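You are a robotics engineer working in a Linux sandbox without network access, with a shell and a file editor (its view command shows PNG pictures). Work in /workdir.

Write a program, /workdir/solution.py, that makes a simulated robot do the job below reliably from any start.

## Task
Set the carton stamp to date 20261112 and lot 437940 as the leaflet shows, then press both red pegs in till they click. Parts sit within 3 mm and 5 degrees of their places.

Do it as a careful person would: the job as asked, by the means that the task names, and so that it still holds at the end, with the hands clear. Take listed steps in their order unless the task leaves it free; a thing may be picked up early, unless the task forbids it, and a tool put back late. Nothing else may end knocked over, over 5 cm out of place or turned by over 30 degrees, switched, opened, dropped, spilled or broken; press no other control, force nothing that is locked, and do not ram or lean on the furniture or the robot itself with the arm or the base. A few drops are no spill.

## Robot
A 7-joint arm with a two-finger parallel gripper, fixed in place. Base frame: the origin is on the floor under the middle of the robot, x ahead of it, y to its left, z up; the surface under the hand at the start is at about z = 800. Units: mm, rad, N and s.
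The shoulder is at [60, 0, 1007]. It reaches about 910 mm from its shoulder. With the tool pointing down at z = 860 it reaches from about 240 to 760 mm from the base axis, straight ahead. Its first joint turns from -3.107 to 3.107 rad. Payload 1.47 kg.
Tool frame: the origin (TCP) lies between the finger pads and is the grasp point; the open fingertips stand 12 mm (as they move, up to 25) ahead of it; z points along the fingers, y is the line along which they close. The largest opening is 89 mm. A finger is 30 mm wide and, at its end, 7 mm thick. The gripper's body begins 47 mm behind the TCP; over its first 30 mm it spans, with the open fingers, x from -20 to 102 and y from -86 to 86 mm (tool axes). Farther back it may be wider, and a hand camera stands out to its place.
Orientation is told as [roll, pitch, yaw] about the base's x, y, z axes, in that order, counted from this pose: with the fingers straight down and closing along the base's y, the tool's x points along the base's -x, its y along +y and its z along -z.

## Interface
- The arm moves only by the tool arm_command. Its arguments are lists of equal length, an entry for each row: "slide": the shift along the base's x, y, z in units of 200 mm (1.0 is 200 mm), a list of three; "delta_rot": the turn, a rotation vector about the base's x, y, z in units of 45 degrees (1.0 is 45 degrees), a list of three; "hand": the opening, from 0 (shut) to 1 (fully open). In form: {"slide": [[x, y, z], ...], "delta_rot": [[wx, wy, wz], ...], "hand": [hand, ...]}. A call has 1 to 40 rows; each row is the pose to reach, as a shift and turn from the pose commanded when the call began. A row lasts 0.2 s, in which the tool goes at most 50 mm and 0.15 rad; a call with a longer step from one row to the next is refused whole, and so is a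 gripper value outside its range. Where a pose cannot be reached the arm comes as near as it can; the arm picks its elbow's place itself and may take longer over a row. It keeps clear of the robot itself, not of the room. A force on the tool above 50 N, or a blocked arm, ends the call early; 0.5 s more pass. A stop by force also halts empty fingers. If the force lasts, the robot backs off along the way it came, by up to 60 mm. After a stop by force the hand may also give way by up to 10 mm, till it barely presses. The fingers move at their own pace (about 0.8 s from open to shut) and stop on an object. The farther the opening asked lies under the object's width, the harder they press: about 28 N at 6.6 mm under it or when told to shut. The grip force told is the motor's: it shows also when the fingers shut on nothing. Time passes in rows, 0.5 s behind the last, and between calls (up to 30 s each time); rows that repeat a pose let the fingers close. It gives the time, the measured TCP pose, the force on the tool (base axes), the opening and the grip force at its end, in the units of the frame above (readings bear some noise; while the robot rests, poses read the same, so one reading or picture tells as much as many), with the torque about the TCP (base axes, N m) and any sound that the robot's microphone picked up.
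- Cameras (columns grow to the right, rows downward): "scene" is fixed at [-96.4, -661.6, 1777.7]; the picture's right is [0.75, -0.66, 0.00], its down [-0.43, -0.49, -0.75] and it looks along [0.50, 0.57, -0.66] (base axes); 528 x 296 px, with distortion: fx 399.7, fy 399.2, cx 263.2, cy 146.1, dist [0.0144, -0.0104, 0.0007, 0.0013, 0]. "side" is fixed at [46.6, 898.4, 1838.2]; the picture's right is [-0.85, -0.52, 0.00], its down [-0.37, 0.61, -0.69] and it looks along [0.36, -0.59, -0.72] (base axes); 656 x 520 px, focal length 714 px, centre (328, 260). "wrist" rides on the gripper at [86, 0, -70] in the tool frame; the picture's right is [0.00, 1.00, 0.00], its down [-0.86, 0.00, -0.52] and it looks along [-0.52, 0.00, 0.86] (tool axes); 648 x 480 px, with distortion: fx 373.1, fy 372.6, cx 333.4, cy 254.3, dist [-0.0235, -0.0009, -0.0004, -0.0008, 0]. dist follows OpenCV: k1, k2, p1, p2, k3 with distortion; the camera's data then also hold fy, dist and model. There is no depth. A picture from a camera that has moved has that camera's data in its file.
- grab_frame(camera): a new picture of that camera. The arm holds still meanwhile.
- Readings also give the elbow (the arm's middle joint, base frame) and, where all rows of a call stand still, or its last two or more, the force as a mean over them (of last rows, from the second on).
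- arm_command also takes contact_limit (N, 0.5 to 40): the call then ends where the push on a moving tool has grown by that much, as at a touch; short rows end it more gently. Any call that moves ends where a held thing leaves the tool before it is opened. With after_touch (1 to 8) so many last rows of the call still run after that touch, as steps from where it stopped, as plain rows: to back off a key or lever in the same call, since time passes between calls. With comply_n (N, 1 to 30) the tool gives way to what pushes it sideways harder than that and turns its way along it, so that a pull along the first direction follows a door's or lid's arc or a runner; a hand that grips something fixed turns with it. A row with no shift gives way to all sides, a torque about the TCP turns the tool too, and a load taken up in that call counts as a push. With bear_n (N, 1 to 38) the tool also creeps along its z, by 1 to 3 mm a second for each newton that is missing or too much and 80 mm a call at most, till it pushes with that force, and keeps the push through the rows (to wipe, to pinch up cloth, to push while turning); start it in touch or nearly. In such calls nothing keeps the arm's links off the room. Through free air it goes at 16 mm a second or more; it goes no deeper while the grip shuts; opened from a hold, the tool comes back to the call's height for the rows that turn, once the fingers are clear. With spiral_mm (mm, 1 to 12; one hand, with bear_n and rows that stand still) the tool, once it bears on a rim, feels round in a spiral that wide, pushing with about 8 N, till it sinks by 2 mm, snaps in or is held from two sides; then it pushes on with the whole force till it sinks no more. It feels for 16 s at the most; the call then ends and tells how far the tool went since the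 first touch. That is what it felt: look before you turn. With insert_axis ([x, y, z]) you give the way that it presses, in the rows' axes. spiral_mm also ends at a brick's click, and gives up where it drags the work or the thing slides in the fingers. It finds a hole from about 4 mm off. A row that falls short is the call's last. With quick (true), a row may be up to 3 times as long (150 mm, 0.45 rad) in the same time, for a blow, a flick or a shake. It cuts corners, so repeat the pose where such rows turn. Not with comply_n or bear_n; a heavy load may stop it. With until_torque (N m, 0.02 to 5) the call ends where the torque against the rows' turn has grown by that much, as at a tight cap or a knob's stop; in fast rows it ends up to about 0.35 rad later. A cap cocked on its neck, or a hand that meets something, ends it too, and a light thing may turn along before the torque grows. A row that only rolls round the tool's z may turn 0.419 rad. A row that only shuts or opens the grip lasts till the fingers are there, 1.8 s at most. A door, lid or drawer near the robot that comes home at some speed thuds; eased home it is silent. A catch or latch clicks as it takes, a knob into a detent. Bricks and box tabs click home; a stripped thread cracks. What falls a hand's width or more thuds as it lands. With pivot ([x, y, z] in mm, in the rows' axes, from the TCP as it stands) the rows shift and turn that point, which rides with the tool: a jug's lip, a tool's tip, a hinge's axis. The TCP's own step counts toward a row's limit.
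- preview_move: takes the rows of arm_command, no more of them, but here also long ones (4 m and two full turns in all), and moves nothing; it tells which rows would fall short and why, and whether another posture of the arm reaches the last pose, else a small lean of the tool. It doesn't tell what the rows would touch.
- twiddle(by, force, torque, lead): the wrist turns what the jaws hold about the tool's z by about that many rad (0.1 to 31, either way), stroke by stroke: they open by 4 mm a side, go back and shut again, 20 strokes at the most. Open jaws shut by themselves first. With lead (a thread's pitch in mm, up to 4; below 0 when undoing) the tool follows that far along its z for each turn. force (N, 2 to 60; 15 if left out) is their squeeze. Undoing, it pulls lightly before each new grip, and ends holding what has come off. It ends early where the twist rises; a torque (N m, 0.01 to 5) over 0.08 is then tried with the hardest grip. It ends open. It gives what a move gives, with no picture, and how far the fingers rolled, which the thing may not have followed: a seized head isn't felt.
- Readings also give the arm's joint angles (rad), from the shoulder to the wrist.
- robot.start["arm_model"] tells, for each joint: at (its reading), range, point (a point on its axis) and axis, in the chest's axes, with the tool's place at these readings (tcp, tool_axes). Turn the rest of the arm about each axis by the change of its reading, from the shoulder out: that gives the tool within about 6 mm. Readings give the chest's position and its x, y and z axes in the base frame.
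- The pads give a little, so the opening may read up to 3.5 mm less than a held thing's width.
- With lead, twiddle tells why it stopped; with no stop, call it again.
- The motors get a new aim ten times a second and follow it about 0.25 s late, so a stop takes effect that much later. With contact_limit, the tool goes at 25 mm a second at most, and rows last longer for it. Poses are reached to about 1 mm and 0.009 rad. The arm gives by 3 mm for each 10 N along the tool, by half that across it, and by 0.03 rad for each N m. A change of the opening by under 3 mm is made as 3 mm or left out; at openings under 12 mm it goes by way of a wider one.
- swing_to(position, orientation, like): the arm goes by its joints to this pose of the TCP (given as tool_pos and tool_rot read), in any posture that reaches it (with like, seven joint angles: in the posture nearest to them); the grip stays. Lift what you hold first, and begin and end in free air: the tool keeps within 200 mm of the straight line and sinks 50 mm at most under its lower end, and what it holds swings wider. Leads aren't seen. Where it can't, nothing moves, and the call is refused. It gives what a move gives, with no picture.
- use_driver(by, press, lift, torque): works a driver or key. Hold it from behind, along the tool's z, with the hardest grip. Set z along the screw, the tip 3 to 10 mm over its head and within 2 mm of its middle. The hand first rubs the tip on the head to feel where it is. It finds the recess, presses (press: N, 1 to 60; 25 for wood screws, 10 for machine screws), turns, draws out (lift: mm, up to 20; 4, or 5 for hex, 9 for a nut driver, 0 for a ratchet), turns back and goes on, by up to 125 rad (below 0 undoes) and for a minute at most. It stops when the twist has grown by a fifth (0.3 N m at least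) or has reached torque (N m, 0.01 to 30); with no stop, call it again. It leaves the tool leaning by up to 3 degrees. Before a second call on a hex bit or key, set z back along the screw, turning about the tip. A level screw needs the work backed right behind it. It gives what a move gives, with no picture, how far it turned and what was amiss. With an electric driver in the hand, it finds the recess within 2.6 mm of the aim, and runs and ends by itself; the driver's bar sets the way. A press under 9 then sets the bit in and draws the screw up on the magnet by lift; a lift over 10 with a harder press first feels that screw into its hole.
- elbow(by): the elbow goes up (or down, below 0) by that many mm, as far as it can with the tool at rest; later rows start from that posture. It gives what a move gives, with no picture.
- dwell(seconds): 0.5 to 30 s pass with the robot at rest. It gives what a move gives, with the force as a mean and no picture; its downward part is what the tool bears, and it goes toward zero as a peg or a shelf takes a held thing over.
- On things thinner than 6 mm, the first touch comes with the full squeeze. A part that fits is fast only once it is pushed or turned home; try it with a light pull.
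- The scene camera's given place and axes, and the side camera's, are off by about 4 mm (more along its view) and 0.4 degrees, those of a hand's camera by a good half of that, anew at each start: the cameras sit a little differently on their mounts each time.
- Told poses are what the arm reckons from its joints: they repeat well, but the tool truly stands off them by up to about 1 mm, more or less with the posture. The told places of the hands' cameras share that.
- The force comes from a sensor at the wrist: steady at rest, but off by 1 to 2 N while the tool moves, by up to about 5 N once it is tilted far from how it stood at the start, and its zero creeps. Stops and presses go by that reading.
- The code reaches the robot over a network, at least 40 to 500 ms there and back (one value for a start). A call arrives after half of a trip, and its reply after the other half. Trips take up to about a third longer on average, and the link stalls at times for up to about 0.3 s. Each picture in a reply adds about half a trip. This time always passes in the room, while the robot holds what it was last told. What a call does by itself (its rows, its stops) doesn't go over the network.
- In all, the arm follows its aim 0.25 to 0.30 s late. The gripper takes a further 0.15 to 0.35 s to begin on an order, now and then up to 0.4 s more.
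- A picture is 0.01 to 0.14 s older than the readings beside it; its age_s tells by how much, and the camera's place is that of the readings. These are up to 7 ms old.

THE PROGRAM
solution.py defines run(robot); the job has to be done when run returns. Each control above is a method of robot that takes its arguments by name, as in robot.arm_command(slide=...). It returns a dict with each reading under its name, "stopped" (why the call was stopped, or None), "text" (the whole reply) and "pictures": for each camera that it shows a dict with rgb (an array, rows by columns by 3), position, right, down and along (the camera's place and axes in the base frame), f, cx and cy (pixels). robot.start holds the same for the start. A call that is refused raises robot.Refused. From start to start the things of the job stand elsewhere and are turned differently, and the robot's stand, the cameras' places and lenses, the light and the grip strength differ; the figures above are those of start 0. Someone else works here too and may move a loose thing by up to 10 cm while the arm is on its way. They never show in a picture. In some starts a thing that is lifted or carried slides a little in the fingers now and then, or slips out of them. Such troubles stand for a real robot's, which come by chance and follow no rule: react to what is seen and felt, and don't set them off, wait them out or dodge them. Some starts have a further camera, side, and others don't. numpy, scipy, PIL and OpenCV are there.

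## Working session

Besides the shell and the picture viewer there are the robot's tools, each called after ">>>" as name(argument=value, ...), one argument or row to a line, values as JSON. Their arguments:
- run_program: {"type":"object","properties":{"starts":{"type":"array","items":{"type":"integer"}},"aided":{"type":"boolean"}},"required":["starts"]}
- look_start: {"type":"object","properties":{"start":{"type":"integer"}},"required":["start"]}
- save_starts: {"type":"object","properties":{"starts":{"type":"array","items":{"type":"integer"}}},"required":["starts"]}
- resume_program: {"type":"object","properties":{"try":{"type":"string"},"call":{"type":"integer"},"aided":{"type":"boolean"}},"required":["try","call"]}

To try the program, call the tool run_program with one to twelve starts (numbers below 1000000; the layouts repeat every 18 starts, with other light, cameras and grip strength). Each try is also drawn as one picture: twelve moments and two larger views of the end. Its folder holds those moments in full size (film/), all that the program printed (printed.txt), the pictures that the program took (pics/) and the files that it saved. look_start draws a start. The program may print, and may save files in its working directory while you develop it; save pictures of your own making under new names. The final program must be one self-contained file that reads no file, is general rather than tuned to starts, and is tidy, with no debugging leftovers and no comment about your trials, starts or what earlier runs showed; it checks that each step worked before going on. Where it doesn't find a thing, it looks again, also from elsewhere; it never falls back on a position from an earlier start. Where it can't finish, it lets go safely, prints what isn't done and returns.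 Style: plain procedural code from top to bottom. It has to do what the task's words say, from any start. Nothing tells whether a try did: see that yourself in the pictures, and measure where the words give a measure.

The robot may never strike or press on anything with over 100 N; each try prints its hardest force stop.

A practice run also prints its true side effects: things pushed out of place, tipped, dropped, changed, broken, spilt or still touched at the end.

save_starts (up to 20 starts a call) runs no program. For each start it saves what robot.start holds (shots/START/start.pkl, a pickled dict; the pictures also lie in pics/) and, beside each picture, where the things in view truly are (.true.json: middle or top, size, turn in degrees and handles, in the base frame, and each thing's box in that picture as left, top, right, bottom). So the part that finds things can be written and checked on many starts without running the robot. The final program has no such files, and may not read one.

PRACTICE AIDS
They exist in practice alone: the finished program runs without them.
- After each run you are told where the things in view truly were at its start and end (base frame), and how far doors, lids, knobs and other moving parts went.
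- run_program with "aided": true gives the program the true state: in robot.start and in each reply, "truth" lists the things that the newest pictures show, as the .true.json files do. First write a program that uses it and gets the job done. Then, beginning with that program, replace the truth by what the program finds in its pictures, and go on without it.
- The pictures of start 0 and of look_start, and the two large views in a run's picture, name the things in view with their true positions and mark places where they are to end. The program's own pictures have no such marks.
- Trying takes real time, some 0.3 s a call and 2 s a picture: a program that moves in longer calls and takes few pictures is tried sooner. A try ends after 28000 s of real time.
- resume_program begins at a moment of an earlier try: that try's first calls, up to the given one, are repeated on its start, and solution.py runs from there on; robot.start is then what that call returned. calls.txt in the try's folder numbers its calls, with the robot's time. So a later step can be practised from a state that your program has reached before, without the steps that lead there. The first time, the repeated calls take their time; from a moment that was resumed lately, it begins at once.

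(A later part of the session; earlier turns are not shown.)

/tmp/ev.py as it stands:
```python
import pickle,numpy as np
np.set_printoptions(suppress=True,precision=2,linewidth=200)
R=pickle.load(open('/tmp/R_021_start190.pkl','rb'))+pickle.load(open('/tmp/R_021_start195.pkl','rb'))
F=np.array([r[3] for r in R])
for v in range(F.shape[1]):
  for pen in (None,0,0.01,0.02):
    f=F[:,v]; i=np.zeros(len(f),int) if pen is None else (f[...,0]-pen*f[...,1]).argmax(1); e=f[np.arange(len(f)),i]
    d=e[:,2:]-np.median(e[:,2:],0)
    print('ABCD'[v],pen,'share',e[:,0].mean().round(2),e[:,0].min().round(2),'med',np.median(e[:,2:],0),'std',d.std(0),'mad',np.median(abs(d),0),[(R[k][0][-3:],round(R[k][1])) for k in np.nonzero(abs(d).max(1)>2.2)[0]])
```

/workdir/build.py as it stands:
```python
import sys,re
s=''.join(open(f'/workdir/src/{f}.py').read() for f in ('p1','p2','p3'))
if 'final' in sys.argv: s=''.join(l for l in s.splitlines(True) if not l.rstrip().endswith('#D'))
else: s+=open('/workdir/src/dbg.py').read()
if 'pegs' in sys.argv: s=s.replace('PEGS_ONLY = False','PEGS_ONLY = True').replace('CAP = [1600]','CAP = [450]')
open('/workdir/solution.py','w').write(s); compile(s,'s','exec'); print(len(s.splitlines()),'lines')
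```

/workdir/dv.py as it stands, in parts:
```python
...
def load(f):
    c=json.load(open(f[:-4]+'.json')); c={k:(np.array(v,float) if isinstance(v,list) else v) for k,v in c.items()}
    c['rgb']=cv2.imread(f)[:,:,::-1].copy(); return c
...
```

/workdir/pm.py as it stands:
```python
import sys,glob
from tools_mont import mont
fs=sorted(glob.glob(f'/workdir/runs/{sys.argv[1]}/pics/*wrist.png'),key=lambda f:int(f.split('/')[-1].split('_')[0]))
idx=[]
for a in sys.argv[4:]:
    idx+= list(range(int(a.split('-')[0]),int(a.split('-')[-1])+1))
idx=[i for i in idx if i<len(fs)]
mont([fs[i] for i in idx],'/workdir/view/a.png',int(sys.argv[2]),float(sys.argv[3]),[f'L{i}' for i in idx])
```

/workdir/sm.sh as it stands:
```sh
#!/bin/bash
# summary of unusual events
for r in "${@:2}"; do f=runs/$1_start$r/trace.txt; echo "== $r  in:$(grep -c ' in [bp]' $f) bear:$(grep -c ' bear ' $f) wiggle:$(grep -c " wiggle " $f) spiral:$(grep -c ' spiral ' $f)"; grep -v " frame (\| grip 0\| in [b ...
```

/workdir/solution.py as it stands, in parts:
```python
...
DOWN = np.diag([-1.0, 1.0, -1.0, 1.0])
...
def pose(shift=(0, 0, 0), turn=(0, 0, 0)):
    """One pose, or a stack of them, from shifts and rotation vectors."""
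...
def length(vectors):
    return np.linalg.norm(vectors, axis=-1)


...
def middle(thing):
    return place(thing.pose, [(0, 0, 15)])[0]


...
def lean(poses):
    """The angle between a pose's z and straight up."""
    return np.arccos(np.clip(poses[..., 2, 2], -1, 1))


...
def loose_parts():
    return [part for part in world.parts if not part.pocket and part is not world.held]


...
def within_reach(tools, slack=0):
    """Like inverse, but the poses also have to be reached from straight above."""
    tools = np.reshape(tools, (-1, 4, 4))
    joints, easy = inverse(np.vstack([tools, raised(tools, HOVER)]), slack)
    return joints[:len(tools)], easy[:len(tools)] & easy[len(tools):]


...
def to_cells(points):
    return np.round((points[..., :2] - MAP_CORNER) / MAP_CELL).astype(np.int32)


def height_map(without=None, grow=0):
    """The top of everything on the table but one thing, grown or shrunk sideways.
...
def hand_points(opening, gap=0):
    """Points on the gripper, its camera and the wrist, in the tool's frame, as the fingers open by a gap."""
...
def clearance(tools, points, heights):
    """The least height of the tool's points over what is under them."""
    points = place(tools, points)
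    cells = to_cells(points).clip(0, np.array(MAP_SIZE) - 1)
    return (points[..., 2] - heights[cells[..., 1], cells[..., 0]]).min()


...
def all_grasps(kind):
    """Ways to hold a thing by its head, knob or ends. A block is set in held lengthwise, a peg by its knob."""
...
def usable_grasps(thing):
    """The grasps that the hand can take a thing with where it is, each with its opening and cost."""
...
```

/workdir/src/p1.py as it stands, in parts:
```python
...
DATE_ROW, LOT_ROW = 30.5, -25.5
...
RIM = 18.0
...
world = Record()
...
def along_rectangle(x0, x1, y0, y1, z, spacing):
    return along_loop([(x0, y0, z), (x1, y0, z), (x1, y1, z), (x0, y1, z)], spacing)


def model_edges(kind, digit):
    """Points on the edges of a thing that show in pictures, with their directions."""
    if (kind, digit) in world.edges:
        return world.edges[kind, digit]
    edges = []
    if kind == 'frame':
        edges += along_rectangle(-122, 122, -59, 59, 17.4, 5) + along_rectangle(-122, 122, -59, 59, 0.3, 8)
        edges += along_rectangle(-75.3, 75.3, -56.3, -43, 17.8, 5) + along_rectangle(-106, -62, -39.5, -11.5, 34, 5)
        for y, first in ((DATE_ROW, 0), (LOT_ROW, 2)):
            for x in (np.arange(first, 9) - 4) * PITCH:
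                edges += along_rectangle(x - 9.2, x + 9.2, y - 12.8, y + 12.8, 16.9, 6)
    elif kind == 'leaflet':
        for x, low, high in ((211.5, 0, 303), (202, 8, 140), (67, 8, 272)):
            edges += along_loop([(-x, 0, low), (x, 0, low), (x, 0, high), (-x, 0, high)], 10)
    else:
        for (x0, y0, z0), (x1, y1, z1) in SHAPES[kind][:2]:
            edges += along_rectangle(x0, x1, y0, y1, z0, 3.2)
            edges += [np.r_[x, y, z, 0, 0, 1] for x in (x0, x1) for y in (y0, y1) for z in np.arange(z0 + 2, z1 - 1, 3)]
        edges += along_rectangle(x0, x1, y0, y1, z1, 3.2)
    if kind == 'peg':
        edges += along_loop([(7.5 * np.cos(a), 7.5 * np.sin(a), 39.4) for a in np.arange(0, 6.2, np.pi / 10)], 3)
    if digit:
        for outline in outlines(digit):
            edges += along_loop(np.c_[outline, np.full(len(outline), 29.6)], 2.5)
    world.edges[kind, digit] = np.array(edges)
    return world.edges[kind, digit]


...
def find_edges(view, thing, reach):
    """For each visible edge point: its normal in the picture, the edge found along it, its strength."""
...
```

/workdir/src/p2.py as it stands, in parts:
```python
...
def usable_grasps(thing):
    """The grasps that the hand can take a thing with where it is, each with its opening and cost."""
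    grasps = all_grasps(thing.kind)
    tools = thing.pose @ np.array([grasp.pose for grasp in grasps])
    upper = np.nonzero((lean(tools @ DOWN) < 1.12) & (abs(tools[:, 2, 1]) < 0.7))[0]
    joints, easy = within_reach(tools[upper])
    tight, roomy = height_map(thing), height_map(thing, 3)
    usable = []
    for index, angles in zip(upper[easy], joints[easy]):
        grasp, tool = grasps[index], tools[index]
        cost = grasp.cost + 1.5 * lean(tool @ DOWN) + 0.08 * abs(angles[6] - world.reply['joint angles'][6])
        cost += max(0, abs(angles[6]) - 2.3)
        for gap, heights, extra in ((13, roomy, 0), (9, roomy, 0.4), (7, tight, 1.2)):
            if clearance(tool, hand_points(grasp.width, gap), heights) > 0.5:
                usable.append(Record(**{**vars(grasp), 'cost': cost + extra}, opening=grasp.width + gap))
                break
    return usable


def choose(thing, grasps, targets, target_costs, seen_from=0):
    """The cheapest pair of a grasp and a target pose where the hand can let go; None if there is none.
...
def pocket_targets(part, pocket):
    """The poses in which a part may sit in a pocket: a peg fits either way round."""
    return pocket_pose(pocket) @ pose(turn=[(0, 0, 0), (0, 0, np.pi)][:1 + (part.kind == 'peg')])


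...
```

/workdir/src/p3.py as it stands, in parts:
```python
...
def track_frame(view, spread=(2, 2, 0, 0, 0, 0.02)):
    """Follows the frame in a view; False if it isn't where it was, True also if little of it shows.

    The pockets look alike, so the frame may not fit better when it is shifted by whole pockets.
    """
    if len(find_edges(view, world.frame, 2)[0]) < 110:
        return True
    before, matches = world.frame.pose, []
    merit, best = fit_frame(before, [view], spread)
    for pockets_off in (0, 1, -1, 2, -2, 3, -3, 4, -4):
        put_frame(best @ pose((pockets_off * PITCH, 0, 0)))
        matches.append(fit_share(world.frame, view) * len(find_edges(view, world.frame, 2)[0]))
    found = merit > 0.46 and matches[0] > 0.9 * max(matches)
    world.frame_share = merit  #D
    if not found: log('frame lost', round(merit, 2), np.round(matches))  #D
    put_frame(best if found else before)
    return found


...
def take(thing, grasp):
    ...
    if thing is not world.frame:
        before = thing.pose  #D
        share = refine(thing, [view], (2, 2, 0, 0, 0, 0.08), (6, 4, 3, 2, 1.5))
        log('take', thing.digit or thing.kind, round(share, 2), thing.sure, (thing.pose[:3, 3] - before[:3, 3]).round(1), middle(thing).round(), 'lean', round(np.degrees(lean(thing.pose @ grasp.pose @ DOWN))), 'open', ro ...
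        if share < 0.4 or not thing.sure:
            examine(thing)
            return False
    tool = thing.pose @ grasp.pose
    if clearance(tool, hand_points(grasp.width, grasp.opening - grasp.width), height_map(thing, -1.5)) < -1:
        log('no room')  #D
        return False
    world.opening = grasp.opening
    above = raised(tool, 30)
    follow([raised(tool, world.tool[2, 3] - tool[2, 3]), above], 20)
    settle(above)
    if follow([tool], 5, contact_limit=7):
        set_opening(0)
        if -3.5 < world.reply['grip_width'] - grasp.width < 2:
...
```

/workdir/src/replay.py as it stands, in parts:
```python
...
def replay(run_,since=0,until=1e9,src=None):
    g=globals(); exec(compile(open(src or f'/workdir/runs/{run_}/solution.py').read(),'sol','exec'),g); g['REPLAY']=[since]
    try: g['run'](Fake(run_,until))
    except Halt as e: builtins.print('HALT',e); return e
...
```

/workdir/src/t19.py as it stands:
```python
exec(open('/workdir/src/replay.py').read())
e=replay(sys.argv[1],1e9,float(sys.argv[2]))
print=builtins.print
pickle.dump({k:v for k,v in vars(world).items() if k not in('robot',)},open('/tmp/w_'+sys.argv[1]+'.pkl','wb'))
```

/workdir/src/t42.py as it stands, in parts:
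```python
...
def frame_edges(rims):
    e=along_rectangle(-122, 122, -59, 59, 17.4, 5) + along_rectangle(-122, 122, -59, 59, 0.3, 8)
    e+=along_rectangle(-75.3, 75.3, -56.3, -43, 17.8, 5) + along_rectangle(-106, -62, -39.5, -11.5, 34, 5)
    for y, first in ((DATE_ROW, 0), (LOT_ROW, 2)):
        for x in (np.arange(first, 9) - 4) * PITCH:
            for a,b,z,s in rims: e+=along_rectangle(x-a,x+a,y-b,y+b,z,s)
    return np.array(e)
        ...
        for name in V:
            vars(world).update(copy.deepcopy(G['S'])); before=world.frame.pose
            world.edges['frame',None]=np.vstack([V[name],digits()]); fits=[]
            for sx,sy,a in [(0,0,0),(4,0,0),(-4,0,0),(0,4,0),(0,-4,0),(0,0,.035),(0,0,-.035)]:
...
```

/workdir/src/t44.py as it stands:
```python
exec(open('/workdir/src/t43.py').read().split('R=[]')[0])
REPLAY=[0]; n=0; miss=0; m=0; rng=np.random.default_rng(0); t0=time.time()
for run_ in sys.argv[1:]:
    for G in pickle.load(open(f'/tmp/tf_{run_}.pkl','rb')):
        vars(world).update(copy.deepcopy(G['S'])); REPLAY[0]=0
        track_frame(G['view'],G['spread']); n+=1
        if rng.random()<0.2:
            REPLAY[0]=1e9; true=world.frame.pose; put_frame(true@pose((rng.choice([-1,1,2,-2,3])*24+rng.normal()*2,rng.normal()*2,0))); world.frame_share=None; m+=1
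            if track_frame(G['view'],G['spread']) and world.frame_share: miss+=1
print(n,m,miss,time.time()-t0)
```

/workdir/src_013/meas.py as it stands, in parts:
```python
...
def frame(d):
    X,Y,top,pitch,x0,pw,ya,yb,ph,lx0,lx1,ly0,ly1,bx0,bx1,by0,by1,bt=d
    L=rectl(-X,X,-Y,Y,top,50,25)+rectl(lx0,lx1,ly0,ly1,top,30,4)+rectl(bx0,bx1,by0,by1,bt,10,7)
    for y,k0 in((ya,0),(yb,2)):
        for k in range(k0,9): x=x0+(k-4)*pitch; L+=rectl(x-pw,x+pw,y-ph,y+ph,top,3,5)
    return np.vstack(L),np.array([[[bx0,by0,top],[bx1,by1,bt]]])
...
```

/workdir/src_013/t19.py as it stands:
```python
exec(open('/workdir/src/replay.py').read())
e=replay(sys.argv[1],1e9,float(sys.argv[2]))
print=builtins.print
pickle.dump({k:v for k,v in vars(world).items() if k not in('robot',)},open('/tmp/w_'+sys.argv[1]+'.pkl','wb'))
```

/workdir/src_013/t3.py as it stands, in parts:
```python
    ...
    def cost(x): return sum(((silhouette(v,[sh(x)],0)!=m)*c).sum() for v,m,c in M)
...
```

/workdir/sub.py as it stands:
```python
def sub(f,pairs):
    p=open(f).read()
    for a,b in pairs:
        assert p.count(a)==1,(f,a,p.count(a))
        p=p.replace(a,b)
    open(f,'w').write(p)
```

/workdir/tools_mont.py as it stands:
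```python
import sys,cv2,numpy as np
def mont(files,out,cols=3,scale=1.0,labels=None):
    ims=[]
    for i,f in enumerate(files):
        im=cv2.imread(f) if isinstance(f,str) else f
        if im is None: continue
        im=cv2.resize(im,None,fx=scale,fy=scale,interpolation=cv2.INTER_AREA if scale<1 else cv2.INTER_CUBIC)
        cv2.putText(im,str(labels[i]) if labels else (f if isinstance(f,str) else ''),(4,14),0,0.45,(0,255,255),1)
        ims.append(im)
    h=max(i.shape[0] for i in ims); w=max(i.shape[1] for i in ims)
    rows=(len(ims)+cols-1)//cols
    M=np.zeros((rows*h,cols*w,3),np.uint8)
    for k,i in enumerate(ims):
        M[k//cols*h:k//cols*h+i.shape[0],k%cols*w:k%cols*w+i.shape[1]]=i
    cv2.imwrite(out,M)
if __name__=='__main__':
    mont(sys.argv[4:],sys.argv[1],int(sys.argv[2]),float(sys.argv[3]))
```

```bash
cd /workdir && python3 - <<'E'
s=open('src/t42.py').read()
import re
s=re.sub(r"V=\{.*\}\n","V={'A':frame_edges([]),'B':frame_edges([(9.2,12.8,16.9,6)]),'C':frame_edges([(10,13.8,18,6)]),'D':frame_edges([(9.2,12.8,16.9,8),(10,13.8,18,8)])}\n",s)
s=s.replace("before=world.frame.pose\n","before=world.frame.pose; world.frame.boxes=world.frame.boxes.copy(); world.frame.boxes[0,1,2]=16.9\n")
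open('src/t42.py','w').write(s)
E
(python3 src/t42.py 021_start19{0,1,2,3,4} > /tmp/a.txt 2>&1 &  python3 src/t42.py 021_start{195,196,197,200,204} > /tmp/b.txt 2>&1; wait; cat /tmp/a.txt /tmp/b.txt | cut -c1-190 | tail -5); python3 /tmp/ev.py | grep -v " 0 share\| 0.01 share"
```

```text
A None share 0.83 0.36 med [-0.17  0.08] std [0.78 0.48] mad [0.44 0.22] [('195', 538), ('197', 450), ('200', 1074)]
A 0.02 share 0.84 0.56 med [-0.14  0.09] std [0.72 0.45] mad [0.41 0.22] [('197', 450)]
B None share 0.75 0.36 med [-0.21  0.06] std [0.84 0.47] mad [0.46 0.23] [('190', 84), ('194', 300), ('195', 538), ('197', 450)]
B 0.02 share 0.76 0.61 med [-0.26  0.06] std [0.71 0.43] mad [0.48 0.23] [('197', 450)]
C None share 0.79 0.35 med [-0.11  0.07] std [0.8  0.47] mad [0.43 0.25] [('190', 84), ('197', 450), ('200', 1074)]
C 0.02 share 0.8 0.62 med [-0.11  0.07] std [0.7  0.42] mad [0.44 0.25] [('197', 450)]
D None share 0.74 0.33 med [-0.1   0.04] std [0.76 0.46] mad [0.39 0.24] [('190', 84), ('194', 300), ('195', 538), ('197', 450)]
D 0.02 share 0.75 0.59 med [-0.14  0.04] std [0.69 0.42] mad [0.42 0.23] [('197', 450)]
```

```bash
cd /workdir && python3 - <<'E'
from sub import sub
sub('src/p1.py',[("along_rectangle(x - 9.2, x + 9.2, y - 12.8, y + 12.8, 16.9, 6)","along_rectangle(x - 10, x + 10, y - 13.8, y + 13.8, RIM, 6)")])
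sub('src/p3.py',[("    if len(find_edges(view, world.frame, 2)[0]) < 110:\n","    world.frame_share = -1  #D\n    if len(find_edges(view, world.frame, 2)[0]) < 110:\n")])
E
python3 build.py; sed -i 's/and world.frame_share: miss/and world.frame_share>0: miss/' src/t44.py; (python3 src/t44.py 021_start19{0,1,2,3,4} > /tmp/a.txt 2>&1 &  python3 src/t44.py 021_start{195,196,197,200,204} > /tmp/b.txt 2>&1; wait; cat /tmp/a.txt /tmp/b.txt | cut -c1-190 | tail -20);  N=14 ./sm.sh 023 211 216 217 218 221 223 229 232
```

```text
1770 lines
230 46 4 185.97265648841858
262 53 3 231.17284727096558
== 211  in:16 bear:3 wiggle:2 spiral:0
253s L44 examine block 7 [442. 433. 815.]
266s L48 identify block 2 [0.81 0.49 0.48 0.42 0.42 0.41] 16 [441.8 434.8 817.6] [-0.01 0.37 0.93]
== 216  in:16 bear:5 wiggle:9 spiral:1
648s L98 gripped 0.28 [-0. 0. -0.1] [0.2 0.1 0. ] [ 0.2 -0.3 0.1] [ 0.1 -0.3 -0.2] 16.0
== 217  in:16 bear:9 wiggle:22 spiral:2
106s L21 BLOCKED 2 [823. 336. 815.]
106s L21 examine block 2 [823. 336. 815.]
140s L28 SLID 0.73 [-0.4 0. 2.9] [ 0.1 -0.4 0. ]
268s L45 BLOCKED 2 [824. 336. 815.]
268s L45 examine block 2 [824. 336. 815.]
300s L52 SLID 0.97 [-0.4 -0. 3.7] [-0.1 4.1 0.1]
664s L104 SLID 0.58 [-0.5 -0. 3.9] [-0.1 22.5 0.1]
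686s L107 SLID 0.43 [-3.2 -0.1 0.4] [-0.1 28.5 0.1]
== 218  in:16 bear:15 wiggle:38 spiral:2
== 221  in:16 bear:3 wiggle:4 spiral:0
214s L38 no room
== 223  in:17 bear:3 wiggle:9 spiral:1
133s L24 SLID 0.62 [0.1 0.1 0.9] [ 0.2 -0.4 0. ]
198s L32 SLID 0.61 [0.2 0. 0.5] [-0. -1.7 0.1]
== 229  in:17 bear:4 wiggle:10 spiral:2
103s L17 bad width 30.0
322s L48 examine block 7 [444. 433. 815.]
337s L52 identify block 2 [0.74 0.47 0.41 0.39 0.37 0.36] 16 [443.1 433.2 817.3] [0.01 0.3 0.95]
== 232  in:16 bear:6 wiggle:4 spiral:0
220s L40 SLID 0.72 [-0.6 -0. 2.9] [-0.2 -1. 0.1]
352s L58 gone block 9 [ 736. -212. 814.] [0.]
352s L58 changed
360s L61 gone block 9 [ 718. -140. 815.] [0.]
382s L64 SLID 0.61 [-1.9 0. 3.4] [-0.1 1.2 0. ]
513s L83 SLID 0.55 [2. 0.1 0.6] [-0.1 8.3 0.1]
535s L85 gripped 0.26 [ 0. -0. 0.] [-0.2 -0.2 -0. ] [-0. 0.5 0. ] [ 0.2 -0.3 0.2] 16.0
630s L96 LOST None [ 457. -112. 883.] 
```

```bash
cd /workdir
awk '{t=$1+0} (t>=100 && t<=142) || (t>=262 && t<=302)' runs/023_start217/trace.txt | cut -c1-125; echo; grep -h "L13 frame" runs/023_start21[678]/trace.txt | cut -c1-120; python3 src/t22.py 023_start218 023_start217
```

```text
103s L20 in block [-0.2 -0.1 17.7] [ 0.2  0.1 -0.5] [-0.7, 0.0, 2.1] lean 0 28.0 []
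106s L21 sits 0.92 [0.  0.3 0.2] 1.1
106s L21 BLOCKED 2 [823. 336. 815.]
106s L21 examine block 2 [823. 336. 815.]
128s L26 take 2 0.78 True [0. 0. 0.] [549. 400. 814.] lean 1 open 41
133s L27 gripped 0.58 [0. 0. 0.] [ 0.4  0.4 -0. ] [0.3 0.3 0.4] [-0.2 -0.1 -0.2] 28.0
140s L28 grip 0.41 0.58 1.3 [ 0.  0. -0.]
140s L28 SLID 0.73 [-0.4  0.   2.9] [ 0.1 -0.4  0. ]
140s L28 frame (30.5, 2) 0.89 [ 0.1  1.2 -0.2]
265s L44 in block [-0.1  0.4 17.6] [ 0.   0.5 -0.4] [-1.2, -0.8, 1.9] lean 40 28.0 []
268s L45 sits 0.95 [-0.3  0.3  1.1] 0.4
268s L45 BLOCKED 2 [824. 336. 815.]
268s L45 examine block 2 [824. 336. 815.]
286s L50 take 2 0.8 True [-0.  -0.1  0. ] [823. 336. 815.] lean 40 open 35
291s L51 gripped 0.83 [0. 0. 0.] [0.4 0.3 0.3] [-0.8  0.5 -0.1] [ 0.   0.  -0.3] 28.0
300s L52 grip 0.71 0.83 1.2 [-0. -0. -0.]
300s L52 SLID 0.97 [-0.4 -0.   3.7] [-0.1  4.1  0.1]

39s L13 frame [626.5  39.7] [0.75 0.75 0.75 0.75 0.75 0.75 0.75] [-3.1  0.1  2.9] [0.06 0.12]
40s L13 frame [673.3  10. ] [0.81 0.82 0.81 0.81 0.81 0.81 0.81] [ 0.1 -0.4 -3.2] [-0.01  0.07]
43s L13 frame [526.6 -59. ] [0.85 0.85 0.85 0.85 0.85 0.73 0.85] [-0.2 -0.3 -0.3] [-0.06  0.01]
023_start218 block 14 direct 1 bear 11 spiral 2
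  sits [ 0.07  0.29 -0.02] [0.16 0.1  0.17]
   direct first [ 0.2 -0.1 -0.3] [0. 0. 0.] last [ 0.2 -0.1 -0.3] [0. 0. 0.]
   hit first [-0.4  -0.01 10.12] [0.34 0.26 0.59] last [-0.69 -0.21  7.48] [0.86 0.31 4.36]
023_start218 peg 2 direct 0 bear 2 spiral 0
  sits [-0.1   0.2  -0.15] [0.   0.1  0.15]
   hit first [-0.45 -0.1  10.  ] [0.05 0.4  0.7 ] last [-0.35 -0.4   7.6 ] [0.15 0.2  2.8 ]
023_start217 block 14 direct 7 bear 6 spiral 1
  sits [-0.01  0.45  0.21] [0.25 0.23 0.28]
   direct first [-0.1   0.2  -0.13] [0.58 0.18 0.35] last [-0.1   0.2  -0.13] [0.58 0.18 0.35]
   hit first [-0.21 -0.27 10.06] [0.35 0.17 0.69] last [-0.24  0.09  4.11] [0.33 0.56 5.21]
023_start217 peg 2 direct 0 bear 1 spiral 1
  sits [-0.05  0.25  0.  ] [0.05 0.05 0.  ]
   hit first [ 0.   -0.1  11.15] [0.4  0.   0.45] last [-0.4   0.5   7.85] [0.   0.6  2.75]
```

```bash
cd /workdir && grep -c BLOCKED runs/02[0-3]*/trace.txt runs/01[6-9]*/trace.txt | grep -v ":0"; python3 src/t19.py 023_start217 107 | tail -1; cat > src/t47.py <<'E'
exec(open('/workdir/src/replay.py').read())
g=globals(); exec(compile(open('/workdir/solution.py').read(),'sol','exec'),g); print=builtins.print; REPLAY=[0]
vars(world).update(pickle.load(open('/tmp/w_023_start217.pkl','rb'))); world.edges={}
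np.set_printoptions(suppress=True,precision=1)
p=min(loose_parts(),key=lambda p:length(middle(p)-(823,336,815))); print(middle(p),[(t.kind,t.pose[:2,3],round(np.degrees(np.arctan2(t.pose[1,0],t.pose[0,0])))) for t in world.furniture+[world.leaflet]])
G=all_grasps('block'); T=p.pose@np.array([x.pose for x in G]); up=np.nonzero((lean(T@DOWN)<1.12)&(abs(T[:,2,1])<.7))[0]
easy=within_reach(T[up])[1]; print(len(up),easy.sum(),within_reach(T[up],3)[1].sum(),len(usable_grasps(p)))
H=height_map(p); H2=height_map(p,-1.5)
for w in (19.4,27.6):
  c=[(round(float(clearance(T[i],hand_points(G[i].width,7),H)),1),round(float(clearance(T[i],hand_points(G[i].width,7),H2)),1),round(np.degrees(lean(T[i]@DOWN)))) for i in up[easy] if abs(G[i].width-w)<1]; print(w,len(c),sorted(c)[::-1][:4])
im=cv2.applyColorMap(np.clip((H-800)*2,0,255).astype(np.uint8),cv2.COLORMAP_JET); c=to_cells(middle(p)); cv2.circle(im,tuple(c.tolist()),9,(255,255,255),2)
cv2.imwrite('/workdir/view/a.png',im[c[1]-220:c[1]+220,c[0]-260:c[0]+180][::-1])
E
python3 src/t47.py
```

```text
runs/021_start195/trace.txt:1
runs/023_start217/trace.txt:2
HALT until
[823.4 335.9 815. ] [('board', array([631.3, 290.6]), 179), ('board', array([ 631.3, -209.7]), 0), ('carton', array([654.4, 551.2]), 1), ('leaflet', array([800.4,  41.4]), -79)]
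1366 33 65 0
19.4 0 []
27.6 33 [(-15.3, 4.7, 40), (-16.4, -6.4, 40), (-17.1, -7.0, 40), (-21.8, 1.9, 40)]
```

```bash
cd /workdir && python3 pm.py 023_start217 2 0.75 50 51 && cp view/a.png view/b.png && python3 src/t47.py >/dev/null && python3 -c "
import cv2,numpy as np
a=cv2.imread('view/a.png'); b=cv2.imread('view/b.png'); a=cv2.resize(a,(b.shape[0],b.shape[0])); cv2.imwrite('view/a.png',np.hstack([a,b]))"
```

```text
(no output)
```

View /workdir/view/a.png

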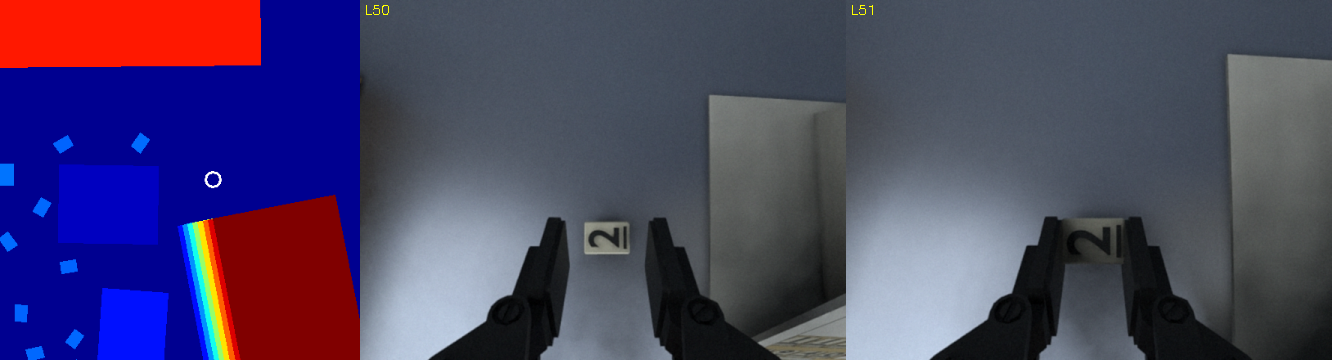

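```bash
cd /workdir && python3 - <<'E'
from sub import sub
sub('src/p2.py',[
('''    """The grasps that the hand can take a thing with where it is, each with its opening and cost."""
    grasps = all_grasps(thing.kind)
''','''    """The grasps that the hand can take a thing with where it is, each with its opening and cost.

    The margins shrink for a thing that was found blocked before.
    """
    grasps, slack = all_grasps(thing.kind), 1.5 * min(int(thing.failures), 3)
'''),
('''    joints, easy = within_reach(tools[upper])
    tight, roomy = height_map(thing), height_map(thing, 3)
''','''    joints, easy = within_reach(tools[upper], slack)
    heights = {margin: height_map(thing, margin) for margin in {3, 0, -slack}}
'''),
('''        for gap, heights, extra in ((13, roomy, 0), (9, roomy, 0.4), (7, tight, 1.2)):
            if clearance(tool, hand_points(grasp.width, gap), heights) > 0.5:
                usable.append(Record(**{**vars(grasp), 'cost': cost + extra}, opening=grasp.width + gap))
''','''        for gap, margin, extra in ((13, 3, 0), (9, 3, 0.4), (7, 0, 1.2), (7, -slack, 4))[:3 + (slack > 0)]:
            if clearance(tool, hand_points(grasp.width, gap), heights[margin]) > 0.5:
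                usable.append(Record(**{**vars(grasp), 'cost': cost + extra}, opening=grasp.width + gap, margin=margin))
'''),
])
sub('src/p3.py',[
('''    if clearance(tool, hand_points(grasp.width, grasp.opening - grasp.width), height_map(thing, -1.5)) < -1:
''','''    heights = height_map(thing, min(grasp.margin, 0) - 1.5)
    if clearance(tool, hand_points(grasp.width, grasp.opening - grasp.width), heights) < -1:
'''),
])
E
python3 build.py; cat >> src/t47.py <<'E'
for f in (0,1.1,2.2,3.3):
    p.failures=f; U=usable_grasps(p); T=pocket_targets(p,(DATE_ROW,7)); plan=choose(p,[g for g in U if g.inserts],T,[0],.15); print(f,len(U),plan and (plan.grasp.margin,round(np.degrees(lean(p.pose@plan.grasp.pose@DOWN)))))
E
python3 src/t47.py | tail -4; grep -A12 BLOCKED runs/021_start195/trace.txt | cut -c1-110
```

```text
1774 lines
0 0 None
1.1 10 (-1.5, 30)
2.2 56 (-3.0, 30)
3.3 63 (-4.5, 30)
252s L46 BLOCKED None [722. 329. 813.]
262s L47 take 3 0.79 True [ 0.4 -0.3  0. ] [763. 325. 816.] lean 20 open 41
267s L48 gripped 0.4 [0. 0. 0.] [-0.2  1.1 -0.1] [ 0.1 -0.3 -0.1] [-0.4  0.3  0.1] 28.0
273s L49 grip 0.49 0.4 0.1 [ 0. -0. -0.]
277s L49 SHORT stopped in row 7: the force on the tool changed by as much as was asked; the commanded pose now
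277s L49 down [-0.1  0.4  1.6] [-0.1, -0.3, 0.9] lean 20 0
284s L50 take block 0.65 True [ 1.4 -2.6  0. ] [723. 326. 813.] lean 8 open 41
291s L51 gripped 0.68 [0. 0. 0.] [-0.2  1.  -0. ] [-0.2  0.4 -0.1] [-0.4 -0.3 -0.1] 28.3
294s L51 SHORT stopped in row 4: the held thing left the tool; the commanded pose is now the measured one [198
294s L51 LOST None [674. 334. 888.] stopped in row 4: the held thing left the tool; the commanded pose is now 
307s L54 new block [683. 272. 814.] 382
307s L54 examine block None [683. 272. 814.]
319s L58 identify block None [0.58 0.58 0.57 0.38 0.38 0.37] 96 [682.5 279.1 816.7] [-1.    0.   -0.04]
```

```bash
cd /workdir && ls && python3 build.py && wc -l solution.py src/p?.py && python3 -c "import ast;ast.parse(open('solution.py').read())"
```

```text
build.py
dv.py
lib0.py
pg.sh
pics
pm.py
rp.py
runs
shots
sm.sh
solution.py
src
src_013
start0
sub.py
tools_mont.py
tr.sh
view
1774 lines
  1774 solution.py
   764 src/p1.py
   365 src/p2.py
   609 src/p3.py
  3512 total
```

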